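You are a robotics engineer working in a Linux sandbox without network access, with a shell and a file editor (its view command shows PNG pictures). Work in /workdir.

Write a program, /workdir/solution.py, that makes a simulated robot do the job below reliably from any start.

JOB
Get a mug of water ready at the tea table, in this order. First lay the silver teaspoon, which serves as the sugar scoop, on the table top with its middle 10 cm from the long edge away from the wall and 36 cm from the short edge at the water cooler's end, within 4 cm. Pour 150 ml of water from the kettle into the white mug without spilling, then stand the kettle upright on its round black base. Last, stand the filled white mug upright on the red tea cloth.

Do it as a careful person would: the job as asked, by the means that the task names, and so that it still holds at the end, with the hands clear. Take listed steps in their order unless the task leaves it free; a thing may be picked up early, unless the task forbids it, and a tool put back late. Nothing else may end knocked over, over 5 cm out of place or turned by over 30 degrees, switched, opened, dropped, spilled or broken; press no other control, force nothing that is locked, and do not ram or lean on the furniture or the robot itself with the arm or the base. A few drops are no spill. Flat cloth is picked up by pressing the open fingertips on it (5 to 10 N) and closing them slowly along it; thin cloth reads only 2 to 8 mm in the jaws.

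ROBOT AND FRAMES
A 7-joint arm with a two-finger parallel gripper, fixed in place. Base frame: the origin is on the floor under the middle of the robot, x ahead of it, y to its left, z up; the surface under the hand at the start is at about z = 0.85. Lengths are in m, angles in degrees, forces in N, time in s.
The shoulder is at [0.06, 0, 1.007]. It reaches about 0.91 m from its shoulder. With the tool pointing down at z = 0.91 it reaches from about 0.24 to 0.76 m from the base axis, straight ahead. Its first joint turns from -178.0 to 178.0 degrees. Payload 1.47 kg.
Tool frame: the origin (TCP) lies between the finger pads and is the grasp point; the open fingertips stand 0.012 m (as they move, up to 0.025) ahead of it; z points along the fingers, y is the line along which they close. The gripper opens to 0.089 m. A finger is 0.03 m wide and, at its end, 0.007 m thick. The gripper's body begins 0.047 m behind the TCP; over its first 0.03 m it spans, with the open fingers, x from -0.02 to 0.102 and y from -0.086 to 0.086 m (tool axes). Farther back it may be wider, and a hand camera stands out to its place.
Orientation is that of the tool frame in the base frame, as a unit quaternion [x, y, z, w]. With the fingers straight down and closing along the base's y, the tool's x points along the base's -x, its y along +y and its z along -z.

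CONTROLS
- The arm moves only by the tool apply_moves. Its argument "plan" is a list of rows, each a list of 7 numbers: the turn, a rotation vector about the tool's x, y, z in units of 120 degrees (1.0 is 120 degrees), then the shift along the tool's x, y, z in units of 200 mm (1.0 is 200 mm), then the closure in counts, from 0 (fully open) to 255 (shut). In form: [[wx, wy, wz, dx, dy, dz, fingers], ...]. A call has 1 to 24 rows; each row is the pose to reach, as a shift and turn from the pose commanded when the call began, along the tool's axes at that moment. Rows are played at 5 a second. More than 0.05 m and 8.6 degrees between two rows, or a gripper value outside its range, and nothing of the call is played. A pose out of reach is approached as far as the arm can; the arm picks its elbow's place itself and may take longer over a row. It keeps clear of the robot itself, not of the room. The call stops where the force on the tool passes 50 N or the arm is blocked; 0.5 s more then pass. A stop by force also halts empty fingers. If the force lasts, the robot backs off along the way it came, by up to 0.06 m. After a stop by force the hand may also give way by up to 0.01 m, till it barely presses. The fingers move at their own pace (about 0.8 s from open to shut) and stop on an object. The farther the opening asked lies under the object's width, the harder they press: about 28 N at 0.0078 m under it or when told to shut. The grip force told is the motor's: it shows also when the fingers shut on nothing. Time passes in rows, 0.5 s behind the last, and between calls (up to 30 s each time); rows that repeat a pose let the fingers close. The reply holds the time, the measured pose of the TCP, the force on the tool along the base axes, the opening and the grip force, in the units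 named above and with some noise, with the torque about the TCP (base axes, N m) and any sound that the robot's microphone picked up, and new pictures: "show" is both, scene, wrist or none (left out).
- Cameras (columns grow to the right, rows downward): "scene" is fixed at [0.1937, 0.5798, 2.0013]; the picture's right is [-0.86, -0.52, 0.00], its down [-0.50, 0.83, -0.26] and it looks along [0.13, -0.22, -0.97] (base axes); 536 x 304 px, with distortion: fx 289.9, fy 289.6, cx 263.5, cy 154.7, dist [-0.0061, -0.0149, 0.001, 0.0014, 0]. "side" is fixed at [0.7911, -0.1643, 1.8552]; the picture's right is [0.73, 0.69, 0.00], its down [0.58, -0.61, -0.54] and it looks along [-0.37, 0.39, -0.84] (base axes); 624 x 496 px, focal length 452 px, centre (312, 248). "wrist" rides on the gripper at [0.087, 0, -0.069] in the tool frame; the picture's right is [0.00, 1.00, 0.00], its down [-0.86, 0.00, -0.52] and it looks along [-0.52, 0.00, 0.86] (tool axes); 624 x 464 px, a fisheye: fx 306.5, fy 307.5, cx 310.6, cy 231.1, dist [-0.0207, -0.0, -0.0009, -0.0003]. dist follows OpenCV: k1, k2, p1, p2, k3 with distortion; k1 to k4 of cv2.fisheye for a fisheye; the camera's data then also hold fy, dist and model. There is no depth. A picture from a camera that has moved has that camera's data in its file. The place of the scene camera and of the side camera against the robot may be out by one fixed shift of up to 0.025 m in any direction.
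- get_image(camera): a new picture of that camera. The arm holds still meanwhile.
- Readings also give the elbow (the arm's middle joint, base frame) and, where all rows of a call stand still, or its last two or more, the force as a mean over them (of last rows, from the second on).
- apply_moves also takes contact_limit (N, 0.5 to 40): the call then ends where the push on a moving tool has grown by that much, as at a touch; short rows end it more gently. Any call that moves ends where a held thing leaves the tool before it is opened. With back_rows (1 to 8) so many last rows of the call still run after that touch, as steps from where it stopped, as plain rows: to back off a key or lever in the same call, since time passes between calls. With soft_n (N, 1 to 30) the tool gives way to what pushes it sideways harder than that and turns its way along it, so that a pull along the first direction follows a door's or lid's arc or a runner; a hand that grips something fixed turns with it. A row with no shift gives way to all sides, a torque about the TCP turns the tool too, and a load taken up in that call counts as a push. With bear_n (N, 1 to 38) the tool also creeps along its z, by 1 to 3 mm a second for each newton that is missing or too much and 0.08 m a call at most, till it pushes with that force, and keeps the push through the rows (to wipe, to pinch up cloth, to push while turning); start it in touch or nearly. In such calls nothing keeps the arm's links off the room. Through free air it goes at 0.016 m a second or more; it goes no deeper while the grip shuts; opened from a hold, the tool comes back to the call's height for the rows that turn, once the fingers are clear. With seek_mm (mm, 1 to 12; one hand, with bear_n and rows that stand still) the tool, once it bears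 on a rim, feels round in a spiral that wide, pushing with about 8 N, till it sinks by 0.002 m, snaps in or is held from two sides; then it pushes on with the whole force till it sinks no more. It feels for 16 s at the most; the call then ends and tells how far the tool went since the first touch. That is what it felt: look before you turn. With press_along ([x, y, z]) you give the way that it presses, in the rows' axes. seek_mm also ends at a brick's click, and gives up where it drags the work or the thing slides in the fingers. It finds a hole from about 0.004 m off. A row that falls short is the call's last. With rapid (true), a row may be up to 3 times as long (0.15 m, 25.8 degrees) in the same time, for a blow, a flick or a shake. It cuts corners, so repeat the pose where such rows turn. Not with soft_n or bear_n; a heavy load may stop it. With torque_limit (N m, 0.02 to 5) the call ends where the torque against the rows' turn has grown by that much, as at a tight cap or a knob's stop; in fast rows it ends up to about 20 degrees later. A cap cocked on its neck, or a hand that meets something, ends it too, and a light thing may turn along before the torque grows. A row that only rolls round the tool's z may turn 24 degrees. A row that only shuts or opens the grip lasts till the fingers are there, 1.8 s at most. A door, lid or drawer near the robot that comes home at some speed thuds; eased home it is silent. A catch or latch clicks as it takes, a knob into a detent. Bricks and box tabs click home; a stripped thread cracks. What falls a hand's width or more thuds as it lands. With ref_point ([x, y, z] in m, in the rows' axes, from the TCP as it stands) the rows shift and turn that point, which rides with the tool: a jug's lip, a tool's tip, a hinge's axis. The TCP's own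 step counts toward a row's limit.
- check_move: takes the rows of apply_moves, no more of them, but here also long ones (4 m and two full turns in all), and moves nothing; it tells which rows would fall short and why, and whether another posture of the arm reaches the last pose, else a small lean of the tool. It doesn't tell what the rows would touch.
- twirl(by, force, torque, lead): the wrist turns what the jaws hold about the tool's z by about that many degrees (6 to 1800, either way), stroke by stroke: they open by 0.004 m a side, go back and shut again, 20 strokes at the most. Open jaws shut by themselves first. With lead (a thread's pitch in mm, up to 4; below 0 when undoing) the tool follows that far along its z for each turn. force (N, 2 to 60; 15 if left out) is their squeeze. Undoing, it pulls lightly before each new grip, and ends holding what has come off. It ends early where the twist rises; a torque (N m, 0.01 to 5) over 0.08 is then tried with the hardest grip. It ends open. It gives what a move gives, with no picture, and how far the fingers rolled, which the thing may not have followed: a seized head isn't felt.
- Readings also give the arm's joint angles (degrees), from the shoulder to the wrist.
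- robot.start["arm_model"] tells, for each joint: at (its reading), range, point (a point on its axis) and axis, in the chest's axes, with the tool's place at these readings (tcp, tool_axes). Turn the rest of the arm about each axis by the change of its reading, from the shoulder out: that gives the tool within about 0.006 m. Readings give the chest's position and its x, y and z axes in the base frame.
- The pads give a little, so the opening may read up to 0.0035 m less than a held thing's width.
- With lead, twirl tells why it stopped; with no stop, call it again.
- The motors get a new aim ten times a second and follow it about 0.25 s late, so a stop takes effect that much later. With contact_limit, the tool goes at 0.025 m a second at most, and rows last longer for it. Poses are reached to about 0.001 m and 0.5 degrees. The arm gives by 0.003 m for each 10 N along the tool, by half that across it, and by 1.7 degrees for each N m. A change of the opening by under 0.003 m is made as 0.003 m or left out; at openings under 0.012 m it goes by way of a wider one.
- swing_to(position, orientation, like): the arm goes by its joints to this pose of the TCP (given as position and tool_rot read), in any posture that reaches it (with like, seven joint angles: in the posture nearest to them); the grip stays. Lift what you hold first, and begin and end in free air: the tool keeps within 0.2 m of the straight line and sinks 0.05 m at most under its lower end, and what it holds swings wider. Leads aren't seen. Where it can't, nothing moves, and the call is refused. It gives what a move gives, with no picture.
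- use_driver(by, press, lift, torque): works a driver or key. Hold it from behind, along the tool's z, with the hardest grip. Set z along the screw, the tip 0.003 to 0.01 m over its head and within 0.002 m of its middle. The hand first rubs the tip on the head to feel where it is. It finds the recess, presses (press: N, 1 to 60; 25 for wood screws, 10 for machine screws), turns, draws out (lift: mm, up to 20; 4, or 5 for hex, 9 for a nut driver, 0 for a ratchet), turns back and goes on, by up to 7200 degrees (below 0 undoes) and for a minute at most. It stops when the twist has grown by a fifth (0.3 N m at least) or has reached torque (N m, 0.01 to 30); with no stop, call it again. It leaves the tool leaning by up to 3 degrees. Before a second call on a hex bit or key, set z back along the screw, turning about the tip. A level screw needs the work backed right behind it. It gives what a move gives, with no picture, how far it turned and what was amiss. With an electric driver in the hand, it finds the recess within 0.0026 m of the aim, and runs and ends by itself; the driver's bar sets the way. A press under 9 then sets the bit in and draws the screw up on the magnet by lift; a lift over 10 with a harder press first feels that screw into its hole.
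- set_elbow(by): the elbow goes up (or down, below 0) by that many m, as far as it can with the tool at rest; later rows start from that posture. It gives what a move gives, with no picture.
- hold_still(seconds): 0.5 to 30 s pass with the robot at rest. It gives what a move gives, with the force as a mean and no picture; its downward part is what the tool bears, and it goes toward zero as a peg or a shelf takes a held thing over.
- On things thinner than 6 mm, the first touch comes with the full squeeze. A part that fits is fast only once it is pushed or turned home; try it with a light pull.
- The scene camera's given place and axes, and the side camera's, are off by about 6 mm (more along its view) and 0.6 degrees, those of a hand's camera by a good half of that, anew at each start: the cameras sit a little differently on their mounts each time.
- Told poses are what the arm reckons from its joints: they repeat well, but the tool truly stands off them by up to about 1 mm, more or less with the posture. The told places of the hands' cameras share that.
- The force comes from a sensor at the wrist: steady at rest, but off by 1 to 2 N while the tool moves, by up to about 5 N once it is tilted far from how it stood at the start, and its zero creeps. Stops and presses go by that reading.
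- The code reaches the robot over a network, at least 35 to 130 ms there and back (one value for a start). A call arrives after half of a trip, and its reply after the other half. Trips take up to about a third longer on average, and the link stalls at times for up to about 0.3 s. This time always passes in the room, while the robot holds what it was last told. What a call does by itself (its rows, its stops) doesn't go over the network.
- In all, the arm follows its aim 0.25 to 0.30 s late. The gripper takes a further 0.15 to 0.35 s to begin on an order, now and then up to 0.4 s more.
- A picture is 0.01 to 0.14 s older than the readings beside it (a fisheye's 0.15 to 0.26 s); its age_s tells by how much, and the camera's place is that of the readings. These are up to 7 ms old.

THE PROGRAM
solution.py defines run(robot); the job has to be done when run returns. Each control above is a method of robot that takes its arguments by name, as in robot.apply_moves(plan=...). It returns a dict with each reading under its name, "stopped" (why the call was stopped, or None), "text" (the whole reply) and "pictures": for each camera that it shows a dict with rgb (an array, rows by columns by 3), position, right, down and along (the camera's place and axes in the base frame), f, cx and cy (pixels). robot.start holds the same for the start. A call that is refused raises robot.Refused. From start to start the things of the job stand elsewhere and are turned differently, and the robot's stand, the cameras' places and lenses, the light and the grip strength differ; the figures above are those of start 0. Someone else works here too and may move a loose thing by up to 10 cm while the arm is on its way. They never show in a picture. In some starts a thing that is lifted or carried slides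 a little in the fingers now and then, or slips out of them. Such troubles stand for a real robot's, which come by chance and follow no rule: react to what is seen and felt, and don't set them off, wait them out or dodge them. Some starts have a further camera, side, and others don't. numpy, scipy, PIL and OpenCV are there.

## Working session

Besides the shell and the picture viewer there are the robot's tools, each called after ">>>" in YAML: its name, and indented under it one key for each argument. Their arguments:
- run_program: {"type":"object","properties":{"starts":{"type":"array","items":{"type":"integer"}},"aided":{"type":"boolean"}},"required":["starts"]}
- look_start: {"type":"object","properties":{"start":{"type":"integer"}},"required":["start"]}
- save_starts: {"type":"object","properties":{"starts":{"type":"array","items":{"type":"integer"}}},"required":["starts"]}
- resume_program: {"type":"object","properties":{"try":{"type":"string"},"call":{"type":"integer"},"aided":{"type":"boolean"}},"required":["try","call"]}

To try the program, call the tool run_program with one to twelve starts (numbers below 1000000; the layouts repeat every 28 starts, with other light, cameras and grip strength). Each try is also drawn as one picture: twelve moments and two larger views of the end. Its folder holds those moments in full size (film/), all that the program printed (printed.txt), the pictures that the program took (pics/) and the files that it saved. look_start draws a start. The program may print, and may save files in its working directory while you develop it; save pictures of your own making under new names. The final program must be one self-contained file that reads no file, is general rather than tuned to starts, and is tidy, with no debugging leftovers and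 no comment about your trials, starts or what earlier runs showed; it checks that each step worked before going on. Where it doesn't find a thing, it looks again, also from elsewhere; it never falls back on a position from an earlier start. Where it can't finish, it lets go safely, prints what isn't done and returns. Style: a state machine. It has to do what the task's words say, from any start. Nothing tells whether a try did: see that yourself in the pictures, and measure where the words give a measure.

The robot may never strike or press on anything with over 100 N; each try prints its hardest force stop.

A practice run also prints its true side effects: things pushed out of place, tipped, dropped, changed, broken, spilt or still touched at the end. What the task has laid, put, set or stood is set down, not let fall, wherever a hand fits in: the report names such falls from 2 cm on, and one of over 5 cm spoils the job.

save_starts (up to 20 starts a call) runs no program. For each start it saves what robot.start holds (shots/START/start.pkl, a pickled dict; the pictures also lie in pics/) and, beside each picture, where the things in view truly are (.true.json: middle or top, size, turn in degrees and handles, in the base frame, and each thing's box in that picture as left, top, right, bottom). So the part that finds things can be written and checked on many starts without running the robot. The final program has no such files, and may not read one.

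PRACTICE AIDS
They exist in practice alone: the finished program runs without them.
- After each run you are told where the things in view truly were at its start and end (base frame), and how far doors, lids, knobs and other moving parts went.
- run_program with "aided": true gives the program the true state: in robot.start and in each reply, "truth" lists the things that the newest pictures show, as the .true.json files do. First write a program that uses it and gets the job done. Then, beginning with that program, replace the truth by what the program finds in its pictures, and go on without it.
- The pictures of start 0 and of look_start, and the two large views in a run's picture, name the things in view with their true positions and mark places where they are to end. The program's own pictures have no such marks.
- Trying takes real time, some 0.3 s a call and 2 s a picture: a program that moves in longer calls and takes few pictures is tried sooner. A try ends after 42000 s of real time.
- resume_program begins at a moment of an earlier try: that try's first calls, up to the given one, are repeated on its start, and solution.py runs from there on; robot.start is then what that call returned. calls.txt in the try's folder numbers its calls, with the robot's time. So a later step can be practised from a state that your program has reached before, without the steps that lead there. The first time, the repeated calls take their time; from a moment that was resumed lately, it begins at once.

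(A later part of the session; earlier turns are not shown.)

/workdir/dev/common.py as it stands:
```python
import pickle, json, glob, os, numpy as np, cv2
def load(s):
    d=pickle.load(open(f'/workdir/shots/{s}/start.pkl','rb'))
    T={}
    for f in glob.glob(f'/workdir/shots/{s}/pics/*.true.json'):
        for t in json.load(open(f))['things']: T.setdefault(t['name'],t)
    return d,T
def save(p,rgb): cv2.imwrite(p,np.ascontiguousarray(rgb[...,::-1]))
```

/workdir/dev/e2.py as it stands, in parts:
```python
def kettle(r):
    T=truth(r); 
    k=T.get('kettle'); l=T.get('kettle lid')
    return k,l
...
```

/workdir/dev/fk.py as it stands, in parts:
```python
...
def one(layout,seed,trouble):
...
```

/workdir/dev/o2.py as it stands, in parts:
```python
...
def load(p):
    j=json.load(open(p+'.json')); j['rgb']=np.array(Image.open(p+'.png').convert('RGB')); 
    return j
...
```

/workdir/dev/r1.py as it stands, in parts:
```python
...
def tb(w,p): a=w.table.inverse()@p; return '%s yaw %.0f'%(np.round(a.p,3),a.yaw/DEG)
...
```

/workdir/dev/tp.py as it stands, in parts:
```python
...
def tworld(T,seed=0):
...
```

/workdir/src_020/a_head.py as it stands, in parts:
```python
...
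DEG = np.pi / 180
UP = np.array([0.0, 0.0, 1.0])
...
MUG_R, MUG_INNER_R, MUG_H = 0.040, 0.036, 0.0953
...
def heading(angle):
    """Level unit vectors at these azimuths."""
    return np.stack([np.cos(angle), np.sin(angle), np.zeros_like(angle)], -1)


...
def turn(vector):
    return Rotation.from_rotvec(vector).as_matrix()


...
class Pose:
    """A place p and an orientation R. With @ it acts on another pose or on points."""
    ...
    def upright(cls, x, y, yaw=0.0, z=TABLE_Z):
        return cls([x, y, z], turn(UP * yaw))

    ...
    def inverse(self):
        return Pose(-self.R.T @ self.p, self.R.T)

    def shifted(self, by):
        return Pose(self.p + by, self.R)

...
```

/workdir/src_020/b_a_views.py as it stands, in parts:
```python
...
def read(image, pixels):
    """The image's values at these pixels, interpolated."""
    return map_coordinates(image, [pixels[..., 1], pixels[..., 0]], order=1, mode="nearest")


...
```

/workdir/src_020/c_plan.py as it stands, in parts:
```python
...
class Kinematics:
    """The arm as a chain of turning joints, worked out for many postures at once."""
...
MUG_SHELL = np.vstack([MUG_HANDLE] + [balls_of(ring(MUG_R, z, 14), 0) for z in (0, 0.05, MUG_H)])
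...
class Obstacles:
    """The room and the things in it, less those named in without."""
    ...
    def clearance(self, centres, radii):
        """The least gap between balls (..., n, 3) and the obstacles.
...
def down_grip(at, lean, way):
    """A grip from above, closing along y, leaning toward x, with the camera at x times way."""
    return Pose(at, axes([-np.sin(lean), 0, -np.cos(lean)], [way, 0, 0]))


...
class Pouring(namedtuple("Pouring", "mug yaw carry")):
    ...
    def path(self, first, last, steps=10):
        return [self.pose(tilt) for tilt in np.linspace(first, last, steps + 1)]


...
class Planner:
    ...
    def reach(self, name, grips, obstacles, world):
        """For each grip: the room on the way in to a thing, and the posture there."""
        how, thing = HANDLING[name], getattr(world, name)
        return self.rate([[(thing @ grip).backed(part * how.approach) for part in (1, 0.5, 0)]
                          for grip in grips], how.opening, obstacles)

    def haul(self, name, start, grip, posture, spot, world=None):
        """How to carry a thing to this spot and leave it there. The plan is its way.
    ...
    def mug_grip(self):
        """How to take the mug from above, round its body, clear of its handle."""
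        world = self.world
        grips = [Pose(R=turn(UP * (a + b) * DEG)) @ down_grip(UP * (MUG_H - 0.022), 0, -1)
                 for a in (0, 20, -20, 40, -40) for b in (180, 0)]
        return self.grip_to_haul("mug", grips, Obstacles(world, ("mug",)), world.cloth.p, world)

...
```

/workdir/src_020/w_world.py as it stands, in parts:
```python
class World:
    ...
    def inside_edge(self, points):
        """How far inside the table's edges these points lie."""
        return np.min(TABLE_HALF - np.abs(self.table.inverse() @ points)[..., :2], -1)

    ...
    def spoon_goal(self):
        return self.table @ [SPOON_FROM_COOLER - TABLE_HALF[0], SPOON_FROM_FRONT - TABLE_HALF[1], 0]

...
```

```bash
cd /workdir/dev; export OMP_NUM_THREADS=1 OPENBLAS_NUM_THREADS=1; cat > /tmp/q.py <<'EOF'
import sys; sys.argv=['fk.py']; sys.path.insert(0,'.')
exec(open('fk.py').read().rsplit("if __name__",1)[0])
one(3,3403,1)
w=J.world
for p,m in w.others: print(tb(w,p),m)
print('mug',tb(w,w.mug),'cloth',tb(w,w.cloth),'kettle',tb(w,w.kettle), 'shoulder', w.table.inverse()@J.kin.shoulder)
P=J.planner
grips = [Pose(R=turn(UP * (a + b) * DEG)) @ down_grip(UP * (MUG_H - 0.022), 0, -1) for a in (0, 20, -20, 40, -40) for b in (180, 0)]
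rooms,q=P.reach('mug',grips,Obstacles(w,('mug',)),w); print(rooms.round(3))
for g,qq in zip(grips,q): print(P.haul('mug',w.mug,g,qq,w.cloth.p).room)
EOF
python3 /tmp/q.py; grep -h "moved" ../data/01*/printed.txt | cut -c1-170
```

```text
3 3403 FAIL 148ml least -8 take_kettle n 140 t 219 cpu 24  ['swing', 'moved mug in survey'] {'TAKE_MUG: there is no room to take the mug': 9, 'Not done: the mug is not on the tea cloth.': 1}
[-0.038  0.12   0.   ] yaw -90 True
[0.086 0.093 0.   ] yaw 20 True
[0.35 0.12 0.  ] yaw 0 False
mug [ 0.352 -0.022  0.   ] yaw -90 cloth [ 0.304 -0.094  0.   ] yaw 45 kettle [-0.371  0.001  0.016] yaw -74 shoulder [-0.05734636 -0.61299087  0.157     ]
[-1. -1. -1. -1. -1. -1. -1. -1. -1. -1.]
-inf
-inf
-inf
-inf
-inf
-inf
-inf
-inf
-inf
-inf
   [moved] 82 take_mug mug [0.056 0.021 0.   ] yaw -135.0 -132.0 tilt 0 tcp dist 0.05
   [moved] 84 take_mug mug [-0.012  0.024  0.001] yaw -132.0 -136.0 tilt 1 tcp dist 0.05
   [moved] 32 seat_kettle teaspoon [-0.002 -0.006  0.003] yaw -135.0 -140.0 tilt 15 tcp dist 0.43
   [moved] 34 seat_kettle teaspoon [-0.122 -0.238 -0.947] yaw -142.0 69.0 tilt 176 tcp dist 1.15
   [moved] 180 set_mug tea cloth [ 0.091 -0.08  -0.018] yaw None None tilt None tcp dist 0.16
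   [moved] 205 recover tea cloth [-0.005  0.003  0.   ] yaw None None tilt None tcp dist 0.40
   [moved] 68 recover:go kettle [-0.006 -0.089 -0.019] yaw -151.0 -127.0 tilt 39 tcp dist 0.09
   [moved] 68 recover:go kettle switch [-0.051 -0.158  0.01 ] yaw None None tilt None tcp dist 0.16
   [moved] 69 survey:survey kettle [ 0.07  -0.009  0.22 ] yaw -127.0 -147.0 tilt 46 tcp dist 0.09
   [moved] 69 survey:survey kettle switch [0.073 0.027 0.227] yaw None None tilt None tcp dist 0.15
   [moved] 70 survey:survey kettle [ 0.198  0.182 -0.22 ] yaw -147.0 144.0 tilt 96 tcp dist 0.37
   [moved] 70 survey:survey mug [-0.007  0.009  0.   ] yaw -135.0 -147.0 tilt 0 tcp dist 0.40
   [moved] 70 survey:survey kettle switch [ 0.209  0.112 -0.246] yaw None None tilt None tcp dist 0.41
   [moved] 50 recover:go kettle [-0.002  0.02  -0.006] yaw -78.0 -82.0 tilt 40 tcp dist 0.11
   [moved] 50 recover:go kettle switch [-0.008  0.034 -0.023] yaw None None tilt None tcp dist 0.17
   [moved] 51 survey:survey kettle [ 0.003 -0.018  0.141] yaw -82.0 -81.0 tilt 50 tcp dist 0.10
   [moved] 51 survey:survey kettle switch [ 0.007 -0.027  0.152] yaw None None tilt None tcp dist 0.17
```

```bash
cd /workdir/dev; export OMP_NUM_THREADS=1 OPENBLAS_NUM_THREADS=1; cat > p5.py <<'EOF'
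import sys; args=sys.argv[1:]; sys.argv=['fk.py']; sys.path.insert(0,'.')
exec(open('fk.py').read().rsplit("if __name__",1)[0])
r=np.random.default_rng(0)
for l in map(int,args):
    d,T=load(l); w=tworld(T,l); kin=Kinematics(d); P=Planner(kin,w); m0=w.mug
    w.spoon=Pose.upright(*w.spoon_goal[:2],w.table.yaw+90*DEG); w.kettle=Pose(w.seat,w.kettle.R); out=[]
    for a in np.arange(0,360,45):
        b=m0.shifted(.1*heading(a*DEG+w.table.yaw))
        if w.inside_edge(b.p)>.045 and Obstacles(w,('mug',)).clearance(b@MUG_SHELL[:,:3],MUG_SHELL[:,3])>.005:
            w.mug=b; out.append('%d:%.0f'%(a,1000*P.mug_grip().room))
    print(l,tb(w,m0),out,flush=True)
EOF
python3 p5.py $(seq 0 13) > /tmp/a.txt 2>&1 & python3 p5.py $(seq 14 27) > /tmp/b.txt 2>&1; wait; cat /tmp/a.txt /tmp/b.txt
```

```text
0 [ 0.057 -0.108  0.   ] yaw -90 ['0:36', '45:27', '90:31', '135:35', '180:12', '225:31', '315:32']
1 [ 0.111 -0.071  0.   ] yaw -90 ['0:30', '45:27', '135:24', '180:29', '225:29', '270:29', '315:30']
2 [ 0.112 -0.152  0.   ] yaw -90 ['0:38', '45:41', '90:25', '135:37', '180:30']
3 [ 0.06  -0.109  0.   ] yaw -90 ['0:27', '45:27', '90:23', '135:27', '180:15', '225:27', '315:27']
4 [ 0.111 -0.069  0.   ] yaw -90 ['0:36', '45:29', '90:15', '135:26', '180:36', '225:36', '270:36', '315:36']
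5 [ 0.111 -0.068  0.   ] yaw -90 ['0:36', '45:30', '90:30', '135:36', '180:36', '225:36', '270:36', '315:36']
6 [ 0.079 -0.11   0.   ] yaw -90 ['0:27', '45:27', '90:24', '135:27', '180:27']
7 [ 0.065 -0.108  0.   ] yaw -90 ['0:17', '45:17', '90:17', '135:17', '180:17', '225:17', '315:17']
8 [ 0.111 -0.14   0.   ] yaw -90 ['0:39', '45:43', '90:43', '135:38', '180:31']
9 [ 0.112 -0.149  0.   ] yaw -90 ['0:36', '45:36', '90:31', '135:36', '180:35']
10 [ 0.08  -0.109  0.   ] yaw -90 ['0:41', '45:23', '90:29', '135:33', '180:31', '225:31', '315:31']
11 [ 0.074 -0.11   0.   ] yaw -90 ['0:41', '45:41', '90:28', '135:41', '180:26']
12 [ 0.075 -0.108  0.   ] yaw -90 ['0:36', '45:36', '90:36', '135:36', '180:27', '225:32', '315:32']
13 [ 0.062 -0.109  0.   ] yaw -90 ['0:39', '45:43', '90:43', '135:41', '180:16', '225:27', '315:31']
14 [ 0.045 -0.108  0.   ] yaw -90 ['0:36', '45:27', '90:26', '135:30', '225:31', '315:32']
15 [ 0.035 -0.109  0.   ] yaw -90 ['0:41', '45:41', '90:41', '135:21', '225:23', '315:31']
16 [ 0.055 -0.108  0.   ] yaw -90 ['0:17', '45:17', '90:17', '135:17', '180:11', '225:17', '315:17']
17 [ 0.066 -0.109  0.   ] yaw -90 ['0:30', '45:30', '90:25', '135:29', '180:19', '225:29', '315:30']
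18 [ 0.111 -0.15   0.   ] yaw -90 ['0:38', '45:43', '90:42', '135:37', '180:30']
19 [ 0.041 -0.108  0.   ] yaw -90 ['0:36', '45:36', '90:36', '135:26', '225:28', '315:32']
20 [ 0.111 -0.146  0.   ] yaw -90 ['0:30', '45:30', '90:30', '135:30', '180:29']
21 [ 0.082 -0.108  0.   ] yaw -90 ['0:17', '45:17', '90:16', '135:17', '180:17', '225:17', '315:17']
22 [ 0.111 -0.067  0.   ] yaw -90 ['0:27', '45:17', '90:12', '135:27', '180:27', '225:27', '270:27', '315:27']
23 [ 0.043 -0.109  0.   ] yaw -90 ['0:36', '45:36', '90:36', '135:28', '225:30', '315:32']
24 [ 0.112 -0.079  0.   ] yaw -90 ['0:36', '45:15', '180:36', '225:35', '270:33', '315:36']
25 [ 0.111 -0.139  0.   ] yaw -90 ['0:30', '45:30', '90:30', '135:29', '180:29']
26 [ 0.039 -0.109  0.   ] yaw -90 ['0:41', '45:28', '90:28', '135:24', '225:26', '315:31']
27 [ 0.046 -0.109  0.   ] yaw -90 ['0:41', '45:33', '90:28', '135:30', '225:31', '315:31']
```

>>> run_program:
  starts: [143,144,145,146,148,150,151,154,157,159,163,165]
  aided: false

```text
start 143: the program ran to its end; ended at 228 s after 108 calls; force stops 0; side effects: none; picture: runs/020_start143/film.png
truly, at the start (base frame, m): teaspoon middle [0.499, 0.272, 0.951], turned -135.0 degrees; tea table top top [0.534, 0.392, 0.85], turned -45.0 degrees; kettle middle [0.458, 0.544, 0.948], turned -135.0 degrees; mug middle [0.486, 0.26, 0.897], turned -135.0 degrees; kettle base middle [0.271, 0.657, 0.861], turned 69.0 degrees; tea cloth middle [0.682, 0.113, 0.851], its own corners [[0.537, 0.124, 0.851], [0.692, -0.028, 0.851], [0.82, 0.099, 0.851], [0.665, 0.251, 0.851]], 100% lying open
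truly, at the end (base frame, m): teaspoon middle [0.372, 0.376, 0.857], turned -149.0 degrees; tea table top top [0.534, 0.392, 0.85], turned -45.0 degrees; kettle middle [0.255, 0.635, 0.964], turned -121.0 degrees; mug middle [0.674, 0.104, 0.898], turned -135.0 degrees; kettle base middle [0.271, 0.657, 0.861], turned 69.0 degrees; tea cloth middle [0.682, 0.113, 0.851], its own corners [[0.537, 0.124, 0.851], [0.692, -0.028, 0.851], [0.82, 0.099, 0.851], [0.665, 0.251, 0.851]], 100% lying open; kettle lid middle [0.27, 0.659, 1.065], turned to -0.0 degrees (shut 0.0, open 82.0)
truly, parts that move: kettle lid turns from 0 (shut) to 82 (open) degrees: -0 at the start, -0 to -0 on the way, -0 at the end; kettle switch turns from 0 (shut) to 14 (open) degrees: -0 at the start, -0 to -0 on the way, 0 at the end; water cooler cold paddle turns from 0 (shut) to 22 (open) degrees: -0 at the start, -0 to -0 on the way, -0 at the end
Done, with about 145 ml of water in the mug.

start 144: the program ran to its end; ended at 238 s after 105 calls; force stops 0; side effects: none; picture: runs/020_start144/film.png
truly, at the start (base frame, m): teaspoon middle [0.527, 0.229, 0.951], turned -135.0 degrees; tea table top top [0.498, 0.357, 0.85], turned -45.0 degrees; kettle middle [0.486, 0.5, 0.948], turned -135.0 degrees; mug middle [0.514, 0.216, 0.897], turned -135.0 degrees; kettle base middle [0.318, 0.696, 0.861], turned -84.0 degrees; tea cloth middle [0.646, 0.078, 0.851], its own corners [[0.502, 0.089, 0.851], [0.656, -0.063, 0.851], [0.784, 0.064, 0.851], [0.63, 0.216, 0.851]], 100% lying open
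truly, at the end (base frame, m): teaspoon middle [0.336, 0.342, 0.857], turned -164.0 degrees; tea table top top [0.498, 0.357, 0.85], turned -45.0 degrees; kettle middle [0.3, 0.674, 0.964], turned -118.0 degrees; mug middle [0.638, 0.068, 0.898], turned -135.0 degrees; kettle base middle [0.318, 0.698, 0.861], turned -84.0 degrees; tea cloth middle [0.646, 0.078, 0.851], its own corners [[0.502, 0.089, 0.851], [0.656, -0.063, 0.851], [0.784, 0.064, 0.851], [0.63, 0.216, 0.851]], 100% lying open; kettle lid middle [0.313, 0.698, 1.065], turned to -0.0 degrees (shut 0.0, open 82.0)
truly, parts that move: kettle lid turns from 0 (shut) to 82 (open) degrees: -0 at the start, -0 to -0 on the way, -0 at the end; kettle switch turns from 0 (shut) to 14 (open) degrees: -0 at the start, -0 to -0 on the way, 0 at the end; water cooler cold paddle turns from 0 (shut) to 22 (open) degrees: -0 at the start, -0 to -0 on the way, -0 at the end
Done, with about 151 ml of water in the mug.

start 145: the program ran to its end; ended at 266 s after 124 calls; force stops 0; side effects: none; picture: runs/020_start145/film.png
truly, at the start (base frame, m): teaspoon middle [0.528, 0.229, 0.951], turned -135.0 degrees; tea table top top [0.498, 0.357, 0.85], turned -45.0 degrees; kettle middle [0.487, 0.501, 0.948], turned -135.0 degrees; mug middle [0.515, 0.217, 0.897], turned -135.0 degrees; kettle base middle [0.274, 0.63, 0.861], turned 100.0 degrees; tea cloth middle [0.646, 0.078, 0.851], its own corners [[0.502, 0.089, 0.851], [0.656, -0.063, 0.851], [0.784, 0.064, 0.851], [0.63, 0.216, 0.851]], 100% lying open
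truly, at the end (base frame, m): teaspoon middle [0.337, 0.342, 0.857], turned -166.0 degrees; tea table top top [0.498, 0.357, 0.85], turned -45.0 degrees; kettle middle [0.261, 0.606, 0.964], turned -122.0 degrees; mug middle [0.639, 0.068, 0.898], turned -135.0 degrees; kettle base middle [0.274, 0.63, 0.861], turned 100.0 degrees; tea cloth middle [0.646, 0.078, 0.851], its own corners [[0.502, 0.089, 0.851], [0.656, -0.063, 0.851], [0.784, 0.064, 0.851], [0.63, 0.216, 0.851]], 100% lying open; kettle lid middle [0.277, 0.63, 1.065], turned to -0.0 degrees (shut 0.0, open 82.0)
truly, parts that move: kettle lid turns from 0 (shut) to 82 (open) degrees: -0 at the start, -0 to -0 on the way, -0 at the end; kettle switch turns from 0 (shut) to 14 (open) degrees: -0 at the start, -0 to -0 on the way, 0 at the end
Done, with about 151 ml of water in the mug.

start 146: the program ran to its end; ended at 229 s after 107 calls; force stops 0; side effects: none; picture: runs/020_start146/film.png
truly, at the start (base frame, m): teaspoon middle [0.512, 0.259, 0.951], turned -135.0 degrees; tea table top top [0.534, 0.393, 0.85], turned -45.0 degrees; kettle middle [0.471, 0.531, 0.948], turned -135.0 degrees; mug middle [0.499, 0.246, 0.897], turned -135.0 degrees; kettle base middle [0.359, 0.73, 0.861], turned -139.0 degrees; tea cloth middle [0.682, 0.113, 0.851], its own corners [[0.537, 0.124, 0.851], [0.692, -0.028, 0.851], [0.82, 0.099, 0.851], [0.665, 0.251, 0.851]], 100% lying open; kettle lid middle [0.491, 0.55, 1.049], turned to -0.0 degrees (shut 0.0, open 82.0)
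truly, at the end (base frame, m): teaspoon middle [0.373, 0.377, 0.857], turned -149.0 degrees; tea table top top [0.534, 0.393, 0.85], turned -45.0 degrees; kettle middle [0.341, 0.71, 0.964], turned -129.0 degrees; mug middle [0.67, 0.102, 0.898], turned -135.0 degrees; kettle base middle [0.359, 0.73, 0.861], turned -139.0 degrees; tea cloth middle [0.682, 0.113, 0.851], its own corners [[0.537, 0.124, 0.851], [0.692, -0.028, 0.851], [0.82, 0.099, 0.851], [0.665, 0.251, 0.851]], 100% lying open; kettle lid middle [0.359, 0.732, 1.065], turned to -0.0 degrees (shut 0.0, open 82.0)
truly, parts that move: kettle lid turns from 0 (shut) to 82 (open) degrees: -0 at the start, -0 to -0 on the way, -0 at the end; kettle switch turns from 0 (shut) to 14 (open) degrees: -0 at the start, -0 to -0 on the way, 0 at the end; water cooler cold paddle turns from 0 (shut) to 22 (open) degrees: -0 at the start, -0 to -0 on the way, -0 at the end
Done, with about 154 ml of water in the mug.

start 148: the program ran to its end; ended at 242 s after 109 calls; force stops 0; side effects: none; picture: runs/020_start148/film.png
truly, at the start (base frame, m): teaspoon middle [0.442, 0.144, 0.951], turned -135.0 degrees; tea table top top [0.463, 0.322, 0.85], turned -45.0 degrees; kettle middle [0.401, 0.416, 0.948], turned -135.0 degrees; mug middle [0.429, 0.131, 0.897], turned -135.0 degrees; kettle base middle [0.146, 0.506, 0.861], turned -4.0 degrees; tea cloth middle [0.611, 0.042, 0.851], its own corners [[0.467, 0.054, 0.851], [0.621, -0.098, 0.851], [0.749, 0.028, 0.851], [0.595, 0.181, 0.851]], 100% lying open
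truly, at the end (base frame, m): teaspoon middle [0.301, 0.307, 0.857], turned 180.0 degrees; tea table top top [0.463, 0.322, 0.85], turned -45.0 degrees; kettle middle [0.146, 0.479, 0.964], turned -91.0 degrees; mug middle [0.6, 0.031, 0.898], turned -135.0 degrees; kettle base middle [0.146, 0.506, 0.861], turned -4.0 degrees; tea cloth middle [0.611, 0.042, 0.851], its own corners [[0.467, 0.054, 0.851], [0.621, -0.098, 0.851], [0.749, 0.028, 0.851], [0.595, 0.181, 0.851]], 100% lying open; kettle lid middle [0.146, 0.507, 1.065], turned to -0.0 degrees (shut 0.0, open 82.0); kettle switch middle [0.049, 0.456, 0.888], turned to 0.0 degrees (shut 0.0, open 14.0)
truly, parts that move: kettle lid turns from 0 (shut) to 82 (open) degrees: -0 at the start, -0 to -0 on the way, -0 at the end; kettle switch turns from 0 (shut) to 14 (open) degrees: -0 at the start, -0 to -0 on the way, 0 at the end
Done, with about 151 ml of water in the mug.

start 150: the program ran to its end; ended at 236 s after 103 calls; force stops 0; side effects: none; picture: runs/020_start150/film.png
truly, at the start (base frame, m): teaspoon middle [0.442, 0.259, 0.951], turned -135.0 degrees; tea table top top [0.463, 0.393, 0.85], turned -45.0 degrees; kettle middle [0.401, 0.531, 0.948], turned -135.0 degrees; mug middle [0.429, 0.246, 0.897], turned -135.0 degrees; kettle base middle [0.315, 0.734, 0.861], turned 53.0 degrees; tea cloth middle [0.611, 0.113, 0.851], its own corners [[0.467, 0.124, 0.851], [0.621, -0.028, 0.851], [0.749, 0.099, 0.851], [0.595, 0.251, 0.851]], 100% lying open; kettle lid middle [0.421, 0.55, 1.049], turned to -0.0 degrees (shut 0.0, open 82.0); kettle switch middle [0.315, 0.582, 0.872], turned to -0.0 degrees (shut 0.0, open 14.0)
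truly, at the end (base frame, m): teaspoon middle [0.304, 0.374, 0.857], turned -151.0 degrees; tea table top top [0.463, 0.393, 0.85], turned -45.0 degrees; kettle middle [0.288, 0.73, 0.964], turned -166.0 degrees; mug middle [0.606, 0.099, 0.898], turned -130.0 degrees; kettle base middle [0.315, 0.734, 0.861], turned 53.0 degrees; tea cloth middle [0.611, 0.113, 0.851], its own corners [[0.467, 0.124, 0.851], [0.621, -0.028, 0.851], [0.749, 0.099, 0.851], [0.595, 0.251, 0.851]], 100% lying open; kettle lid middle [0.316, 0.736, 1.065], turned to -0.0 degrees (shut 0.0, open 82.0)
truly, parts that move: kettle lid turns from 0 (shut) to 82 (open) degrees: -0 at the start, -0 to -0 on the way, -0 at the end; kettle switch turns from 0 (shut) to 14 (open) degrees: -0 at the start, -0 to -0 on the way, 0 at the end; water cooler cold paddle turns from 0 (shut) to 22 (open) degrees: -0 at the start, -0 to -0 on the way, -0 at the end
Done, with about 145 ml of water in the mug.

start 151: the program ran to its end; ended at 241 s after 108 calls; force stops 0; side effects: none; picture: runs/020_start151/film.png
truly, at the start (base frame, m): teaspoon middle [0.437, 0.263, 0.951], turned -135.0 degrees; tea table top top [0.463, 0.393, 0.85], turned -45.0 degrees; kettle middle [0.396, 0.535, 0.948], turned -135.0 degrees; mug middle [0.424, 0.25, 0.897], turned -135.0 degrees; kettle base middle [0.283, 0.717, 0.861], turned -51.0 degrees; tea cloth middle [0.611, 0.113, 0.851], its own corners [[0.467, 0.124, 0.851], [0.621, -0.028, 0.851], [0.749, 0.099, 0.851], [0.595, 0.251, 0.851]], 100% lying open
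truly, at the end (base frame, m): teaspoon middle [0.302, 0.376, 0.857], turned -148.0 degrees; tea table top top [0.463, 0.393, 0.85], turned -45.0 degrees; kettle middle [0.263, 0.7, 0.964], turned -136.0 degrees; mug middle [0.603, 0.104, 0.898], turned -135.0 degrees; kettle base middle [0.283, 0.717, 0.861], turned -51.0 degrees; tea cloth middle [0.611, 0.113, 0.851], its own corners [[0.467, 0.124, 0.851], [0.621, -0.028, 0.851], [0.749, 0.099, 0.851], [0.595, 0.251, 0.851]], 100% lying open; kettle lid middle [0.284, 0.719, 1.065], turned to -0.0 degrees (shut 0.0, open 82.0)
truly, parts that move: kettle lid turns from 0 (shut) to 82 (open) degrees: -0 at the start, -0 to -0 on the way, -0 at the end; kettle switch turns from 0 (shut) to 14 (open) degrees: -0 at the start, -0 to -0 on the way, 0 at the end; water cooler cold paddle turns from 0 (shut) to 22 (open) degrees: -0 at the start, -0 to -0 on the way, -0 at the end
Done, with about 163 ml of water in the mug.

start 154: the program ran to its end; ended at 364 s after 178 calls; force stops 0; side effects: none; picture: runs/020_start154/film.png
truly, at the start (base frame, m): teaspoon middle [0.453, 0.248, 0.951], turned -135.0 degrees; tea table top top [0.498, 0.357, 0.85], turned -45.0 degrees; kettle middle [0.412, 0.519, 0.948], turned -135.0 degrees; mug middle [0.44, 0.235, 0.897], turned -135.0 degrees; kettle base middle [0.232, 0.632, 0.861], turned 41.0 degrees; tea cloth middle [0.646, 0.078, 0.851], its own corners [[0.502, 0.089, 0.851], [0.656, -0.063, 0.851], [0.784, 0.064, 0.851], [0.63, 0.216, 0.851]], 100% lying open; kettle lid middle [0.432, 0.539, 1.049], turned to -0.0 degrees (shut 0.0, open 82.0); kettle switch middle [0.327, 0.571, 0.872], turned to -0.0 degrees (shut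 0.0, open 14.0)
truly, at the end (base frame, m): teaspoon middle [0.337, 0.341, 0.857], turned -133.0 degrees; tea table top top [0.498, 0.357, 0.85], turned -45.0 degrees; kettle middle [0.224, 0.606, 0.964], turned -107.0 degrees; mug middle [0.635, 0.071, 0.898], turned -138.0 degrees; kettle base middle [0.232, 0.632, 0.861], turned 41.0 degrees; tea cloth middle [0.646, 0.078, 0.851], its own corners [[0.502, 0.089, 0.851], [0.656, -0.063, 0.851], [0.784, 0.064, 0.851], [0.63, 0.216, 0.851]], 100% lying open; kettle lid middle [0.233, 0.633, 1.065], turned to -0.0 degrees (shut 0.0, open 82.0); kettle switch middle [0.125, 0.611, 0.888], turned to 0.0 degrees (shut 0.0, open 14.0)
truly, parts that move: kettle lid turns from 0 (shut) to 82 (open) degrees: -0 at the start, -0 to -0 on the way, -0 at the end; kettle switch turns from 0 (shut) to 14 (open) degrees: -0 at the start, -0 to -0 on the way, 0 at the end
Done, with about 141 ml of water in the mug.

start 157: the program ran to its end; ended at 372 s after 179 calls; force stops 0; side effects: none; picture: runs/020_start157/film.png
truly, at the start (base frame, m): teaspoon middle [0.503, 0.197, 0.951], turned -135.0 degrees; tea table top top [0.534, 0.322, 0.85], turned -45.0 degrees; kettle middle [0.462, 0.469, 0.948], turned -135.0 degrees; mug middle [0.49, 0.185, 0.897], turned -135.0 degrees; kettle base middle [0.281, 0.624, 0.861], turned -133.0 degrees; tea cloth middle [0.682, 0.042, 0.851], its own corners [[0.537, 0.054, 0.851], [0.692, -0.098, 0.851], [0.82, 0.028, 0.851], [0.665, 0.181, 0.851]], 100% lying open
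truly, at the end (base frame, m): teaspoon middle [0.373, 0.306, 0.857], turned -149.0 degrees; tea table top top [0.534, 0.322, 0.85], turned -45.0 degrees; kettle middle [0.27, 0.598, 0.964], turned -107.0 degrees; mug middle [0.673, 0.034, 0.898], turned -135.0 degrees; kettle base middle [0.281, 0.624, 0.861], turned -133.0 degrees; tea cloth middle [0.682, 0.042, 0.851], its own corners [[0.537, 0.054, 0.851], [0.692, -0.098, 0.851], [0.82, 0.028, 0.851], [0.665, 0.181, 0.851]], 100% lying open; kettle lid middle [0.279, 0.625, 1.065], turned to -0.0 degrees (shut 0.0, open 82.0)
truly, parts that move: kettle lid turns from 0 (shut) to 82 (open) degrees: -0 at the start, -0 to -0 on the way, -0 at the end; kettle switch turns from 0 (shut) to 14 (open) degrees: -0 at the start, -0 to -0 on the way, 0 at the end; water cooler cold paddle turns from 0 (shut) to 22 (open) degrees: -0 at the start, -0 to -0 on the way, -0 at the end
Done, with about 146 ml of water in the mug.

start 159: the program ran to its end; ended at 233 s after 108 calls; force stops 0; side effects: none; picture: runs/020_start159/film.png
truly, at the start (base frame, m): teaspoon middle [0.45, 0.251, 0.951], turned -135.0 degrees; tea table top top [0.498, 0.357, 0.85], turned -45.0 degrees; kettle middle [0.409, 0.522, 0.948], turned -135.0 degrees; mug middle [0.437, 0.238, 0.897], turned -135.0 degrees; kettle base middle [0.187, 0.587, 0.861], turned -52.0 degrees; tea cloth middle [0.646, 0.078, 0.851], its own corners [[0.502, 0.089, 0.851], [0.656, -0.063, 0.851], [0.784, 0.064, 0.851], [0.63, 0.216, 0.851]], 100% lying open
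truly, at the end (base frame, m): teaspoon middle [0.34, 0.34, 0.857], turned -136.0 degrees; tea table top top [0.498, 0.357, 0.85], turned -45.0 degrees; kettle middle [0.173, 0.564, 0.964], turned -121.0 degrees; mug middle [0.639, 0.066, 0.898], turned -135.0 degrees; kettle base middle [0.187, 0.587, 0.861], turned -52.0 degrees; tea cloth middle [0.646, 0.078, 0.851], its own corners [[0.502, 0.089, 0.851], [0.656, -0.063, 0.851], [0.784, 0.064, 0.851], [0.63, 0.216, 0.851]], 100% lying open; kettle lid middle [0.188, 0.588, 1.065], turned to -0.0 degrees (shut 0.0, open 82.0); kettle switch middle [0.078, 0.593, 0.888], turned to 0.0 degrees (shut 0.0, open 14.0)
truly, parts that move: kettle lid turns from 0 (shut) to 82 (open) degrees: -0 at the start, -0 to -0 on the way, -0 at the end; kettle switch turns from 0 (shut) to 14 (open) degrees: -0 at the start, -0 to -0 on the way, 0 at the end; water cooler cold paddle turns from 0 (shut) to 22 (open) degrees: -0 at the start, -0 to -0 on the way, -0 at the end
Done, with about 144 ml of water in the mug.

start 163: the program ran to its end; ended at 483 s after 203 calls; force stops 0; side effects: none; picture: runs/020_start163/film.png
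truly, at the start (base frame, m): teaspoon middle [0.451, 0.249, 0.951], turned -135.0 degrees; tea table top top [0.498, 0.357, 0.85], turned -45.0 degrees; kettle middle [0.411, 0.52, 0.948], turned -135.0 degrees; mug middle [0.438, 0.236, 0.897], turned -135.0 degrees; kettle base middle [0.253, 0.655, 0.861], turned -126.0 degrees; tea cloth middle [0.646, 0.078, 0.851], its own corners [[0.502, 0.089, 0.851], [0.656, -0.063, 0.851], [0.784, 0.064, 0.851], [0.63, 0.216, 0.851]], 100% lying open; kettle lid middle [0.431, 0.54, 1.049], turned to -0.0 degrees (shut 0.0, open 82.0); kettle switch middle [0.325, 0.571, 0.872], turned to 0.0 degrees (shut 0.0, open 14.0)
truly, at the end (base frame, m): teaspoon middle [0.334, 0.339, 0.857], turned -136.0 degrees; tea table top top [0.498, 0.357, 0.85], turned -45.0 degrees; kettle middle [0.385, 0.523, 0.948], turned -154.0 degrees; mug middle [0.438, 0.236, 0.897], turned -135.0 degrees; kettle base middle [0.243, 0.672, 0.861], turned -119.0 degrees; tea cloth middle [0.646, 0.078, 0.851], its own corners [[0.502, 0.089, 0.851], [0.656, -0.063, 0.851], [0.784, 0.064, 0.851], [0.63, 0.216, 0.851]], 100% lying open; kettle lid middle [0.41, 0.535, 1.049], turned to -0.0 degrees (shut 0.0, open 82.0)
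truly, parts that move: kettle lid turns from 0 (shut) to 82 (open) degrees: -0 at the start, -0 to -0 on the way, -0 at the end; kettle switch turns from 0 (shut) to 14 (open) degrees: 0 at the start, 0 to 0 on the way, 0 at the end
SURVEY: not found: mug, spoon
TAKE_KETTLE: the kettle is not where it was
TAKE_KETTLE: the fingers did not get round the kettle
TAKE_KETTLE: the kettle is not where it was
TAKE_KETTLE: the fingers did not get round the kettle
TAKE_KETTLE: the fingers did not get round the kettle
TAKE_KETTLE: the fingers did not get round the kettle
TAKE_KETTLE: the fingers did not get round the kettle
Not done: the water is not poured.
Not done: the kettle is not on its base.
Not done: the mug is not on the tea cloth.

start 165: the program ran to its end; ended at 236 s after 106 calls; force stops 0; side effects: none; picture: runs/020_start165/film.png
truly, at the start (base frame, m): teaspoon middle [0.514, 0.144, 0.951], turned -135.0 degrees; tea table top top [0.534, 0.322, 0.85], turned -45.0 degrees; kettle middle [0.473, 0.416, 0.948], turned -135.0 degrees; mug middle [0.501, 0.132, 0.897], turned -135.0 degrees; kettle base middle [0.272, 0.575, 0.861], turned 46.0 degrees; tea cloth middle [0.682, 0.042, 0.851], its own corners [[0.537, 0.054, 0.851], [0.692, -0.099, 0.851], [0.82, 0.028, 0.851], [0.665, 0.181, 0.851]], 100% lying open; kettle lid middle [0.493, 0.436, 1.049], turned to -0.0 degrees (shut 0.0, open 82.0); kettle switch middle [0.387, 0.467, 0.872], turned to -0.0 degrees (shut 0.0, open 14.0)
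truly, at the end (base frame, m): teaspoon middle [0.374, 0.303, 0.857], turned -179.0 degrees; tea table top top [0.534, 0.322, 0.85], turned -45.0 degrees; kettle middle [0.257, 0.549, 0.964], turned -122.0 degrees; mug middle [0.674, 0.034, 0.898], turned -135.0 degrees; kettle base middle [0.272, 0.575, 0.861], turned 45.0 degrees; tea cloth middle [0.682, 0.042, 0.851], its own corners [[0.537, 0.054, 0.851], [0.692, -0.099, 0.851], [0.82, 0.028, 0.851], [0.665, 0.181, 0.851]], 100% lying open; kettle lid middle [0.272, 0.573, 1.065], turned to -0.0 degrees (shut 0.0, open 82.0); kettle switch middle [0.163, 0.58, 0.888], turned to 0.0 degrees (shut 0.0, open 14.0)
truly, parts that move: kettle lid turns from 0 (shut) to 82 (open) degrees: -0 at the start, -0 to -0 on the way, -0 at the end; kettle switch turns from 0 (shut) to 14 (open) degrees: -0 at the start, -0 to -0 on the way, 0 at the end
Done, with about 148 ml of water in the mug.
```

```bash
cd /workdir; cp -r runs/020_* data/; ls data | grep 020; cat runs/020_start163/calls.txt | cut -c1-170 | head -130
```

```text
020_start143
020_start144
020_start145
020_start146
020_start148
020_start150
020_start151
020_start154
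020_start157
020_start159
020_start163
020_start165
1 0.3 s get_image
2 4.4 s apply_moves
3 7.8 s apply_moves
4 7.9 s get_image
5 10.5 s apply_moves
6 10.5 s get_image
7 13.2 s apply_moves
8 13.2 s get_image
9 20.1 s apply_moves
10 20.2 s get_image
11 22.9 s apply_moves
12 23.0 s get_image
13 25.6 s apply_moves
14 25.7 s get_image
15 31.9 s apply_moves
16 31.9 s get_image
17 34.6 s apply_moves
18 34.6 s get_image
19 37.1 s apply_moves
20 37.1 s get_image
21 43.8 s apply_moves
22 43.9 s get_image
23 46.5 s apply_moves
24 46.6 s get_image
25 49.2 s apply_moves
26 49.3 s get_image
27 56.1 s apply_moves
28 56.1 s get_image
29 58.8 s apply_moves
30 58.8 s get_image
31 61.5 s apply_moves
32 61.6 s get_image
33 66.8 s get_image
34 71.9 s apply_moves
35 75.2 s apply_moves
36 75.3 s get_image
37 76.6 s apply_moves
38 81.0 s apply_moves
39 81.1 s get_image
40 83.6 s apply_moves
41 87.2 s apply_moves
42 88.8 s apply_moves
43 91.1 s apply_moves
44 93.3 s apply_moves
45 95.3 s apply_moves
46 98.5 s apply_moves
47 101.2 s apply_moves
48 101.2 s get_image
49 103.9 s apply_moves
50 104.0 s get_image
51 106.6 s apply_moves
52 106.7 s get_image
53 112.4 s apply_moves
54 112.4 s get_image
55 115.1 s apply_moves
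56 115.2 s get_image
57 117.8 s apply_moves
58 117.9 s get_image
59 126.2 s apply_moves
60 128.8 s apply_moves
61 132.4 s swing_to
62 136.9 s apply_moves
63 137.0 s get_image
64 141.6 s apply_moves
65 144.2 s apply_moves
66 144.2 s get_image
67 147.0 s apply_moves
68 147.0 s get_image
69 149.7 s apply_moves
70 149.8 s get_image
71 160.4 s apply_moves
72 165.8 s apply_moves
73 165.8 s get_image
74 167.2 s apply_moves
75 170.2 s apply_moves
76 171.7 s apply_moves
77 175.9 s apply_moves
78 178.3 s apply_moves
79 178.4 s get_image
80 181.1 s apply_moves
81 181.1 s get_image
82 183.8 s apply_moves
83 183.8 s get_image
84 190.1 s apply_moves
85 190.1 s get_image
86 192.8 s apply_moves
87 192.9 s get_image
88 196.3 s apply_moves
89 199.1 s swing_to
90 202.5 s apply_moves
91 202.6 s get_image
92 213.9 s apply_moves
93 216.7 s apply_moves
94 220.3 s swing_to
95 224.3 s apply_moves
96 224.3 s get_image
97 228.2 s apply_moves
98 230.7 s apply_moves
99 230.7 s get_image
100 233.3 s apply_moves
101 233.4 s get_image
102 236.1 s apply_moves
103 236.2 s get_image
104 242.1 s apply_moves
105 242.2 s get_image
106 244.8 s apply_moves
107 244.9 s get_image
108 248.3 s apply_moves
109 251.0 s swing_to
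110 254.4 s apply_moves
111 254.5 s get_image
112 266.1 s apply_moves
113 268.8 s apply_moves
114 272.6 s swing_to
115 277.4 s apply_moves
116 277.4 s get_image
117 278.8 s apply_moves
118 281.4 s apply_moves
119 282.9 s apply_moves
120 287.1 s apply_moves
121 289.6 s apply_moves
122 289.6 s get_image
123 292.3 s apply_moves
124 292.3 s get_image
125 295.0 s apply_moves
126 295.1 s get_image
127 301.9 s apply_moves
128 302.0 s get_image
129 304.7 s apply_moves
130 304.8 s get_image
```

View /workdir/runs/020_start163/film.png

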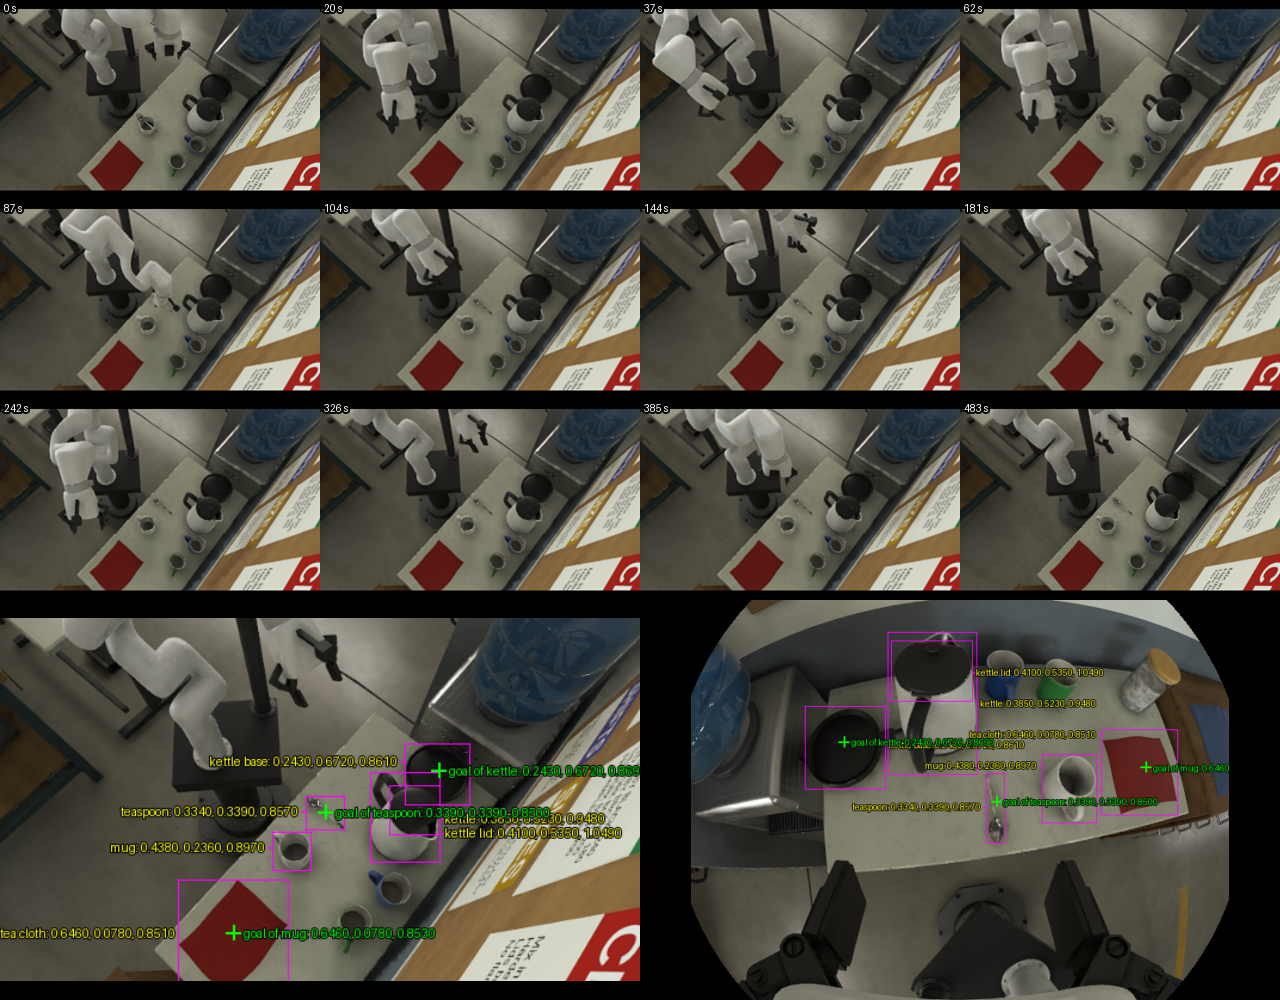

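```bash
cd /workdir; ls runs/020_start163; ls runs/020_start163/pics | wc -l; cat runs/020_start163/pics/000_wrist.json; echo; cat runs/020_start163/pics/004_wrist.json; echo; ls runs/020_start163/pics | grep png | tr '\n' ' '; cat dev/ds.py; cat dev/common.py
```

```text
calls.txt
film
film.png
pics
printed.txt
solution.py
148
{"position": [0.1678, 0.3528, 1.3143], "right": [0.003, 1.0, -0.0008], "down": [0.855, -0.0022, 0.5187], "along": [0.5187, -0.0022, -0.855], "f": 306.5, "cx": 310.6, "cy": 231.1, "fy": 307.5, "dist": [-0.0207, -0.0, -0.0009, -0.0003], "model": "fisheye", "age_s": 0.253}

000_scene.png 000_side.png 000_wrist.png 001_scene.png 005_wrist.png 007_wrist.png 010_wrist.png 013_wrist.png 015_wrist.png 018_wrist.png 021_wrist.png 023_wrist.png 026_wrist.png 029_wrist.png 031_wrist.png 034_wrist.png 037_wrist.png 039_wrist.png 042_wrist.png 043_scene.png 047_wrist.png 051_wrist.png 063_wrist.png 066_wrist.png 068_wrist.png 071_wrist.png 073_wrist.png 075_wrist.png 082_wrist.png 086_wrist.png 088_wrist.png 090_wrist.png 094_wrist.png 101_wrist.png 104_wrist.png 106_wrist.png 108_wrist.png 111_wrist.png 115_wrist.png 121_wrist.png 125_wrist.png 127_wrist.png 129_wrist.png 132_wrist.png 134_wrist.png 138_wrist.png 144_wrist.png 151_wrist.png 153_wrist.png 155_wrist.png 158_wrist.png 160_wrist.png 164_wrist.png 170_wrist.png 177_wrist.png 179_wrist.png 181_wrist.png 183_wrist.png 185_wrist.png 190_wrist.png 196_wrist.png 202_wrist.png 204_wrist.png 207_wrist.png 209_wrist.png 211_wrist.png 215_wrist.png 221_wrist.png 228_wrist.png 230_wrist.png 232_wrist.png 234_wrist.png 236_wrist.png 240_wrist.png import pickle,json,glob,os,numpy as np,cv2
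def pictures(d):
    """All pictures of a run with tag, truth, last reading."""
    L=pickle.load(open(d+'/log.pkl','rb')); out=[]; T={}
    files={c:sorted(glob.glob(d+'/pics/*_%s.png'%c)) for c in('wrist','scene','side')}
    meta={c:[json.load(open(f[:-4]+'.json')) for f in files[c]] for c in files}; idx={c:0 for c in files}
    for e in L:
        if 'position' in e: last=e
        N={}
        for t in e.get('truth') or []:
            n=t['name']
            while n in N: n+='+'
            N[n]=t
        T={**T,**N}
        for c,p in e['pictures'].items():
            i=idx[c]
            while i<len(files[c]) and (np.abs(np.array(meta[c][i]['position'])-p['position']).max()>3e-4 or abs(meta[c][i].get('age_s',0)-p.get('age_s',0))>2e-3): i+=1
            if i>=len(files[c]): continue
            idx[c]=i+1
            out.append(dict(cam=c,tag=e['tag'],n=e['n'],file=files[c][i],pic=dict(p),T=T,last=last))
    return out
def pic(e):
    p=dict(e['pic']); p['rgb']=cv2.imread(e['file'])[...,::-1].copy(); return p
if __name__=='__main__':
    import sys
    for e in pictures(sys.argv[1]): print(e['n'],e['cam'],e['tag'],e['file'][-14:])
import pickle, json, glob, os, numpy as np, cv2
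def load(s):
    d=pickle.load(open(f'/workdir/shots/{s}/start.pkl','rb'))
    T={}
    for f in glob.glob(f'/workdir/shots/{s}/pics/*.true.json'):
        for t in json.load(open(f))['things']: T.setdefault(t['name'],t)
    return d,T
def save(p,rgb): cv2.imwrite(p,np.ascontiguousarray(rgb[...,::-1]))cat: runs/020_start163/pics/004_wrist.json: No such file or directory
```

View /workdir/runs/020_start163/pics/000_wrist.png

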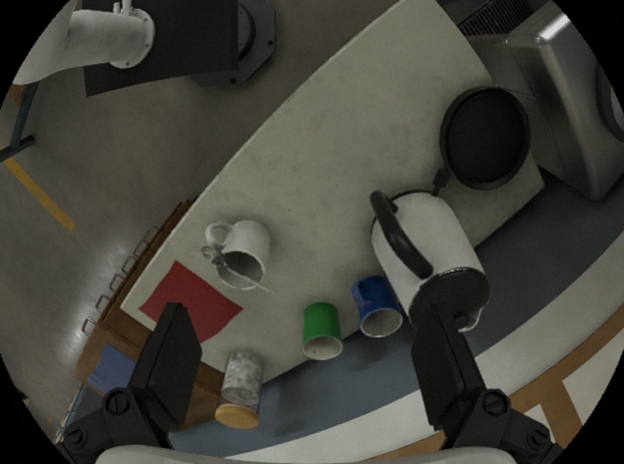

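>>> save_starts:
  starts: [163]

```text
shots/163: start.pkl, pics/000_scene.true.json, pics/000_wrist.true.json, pics/000_side.true.json
```

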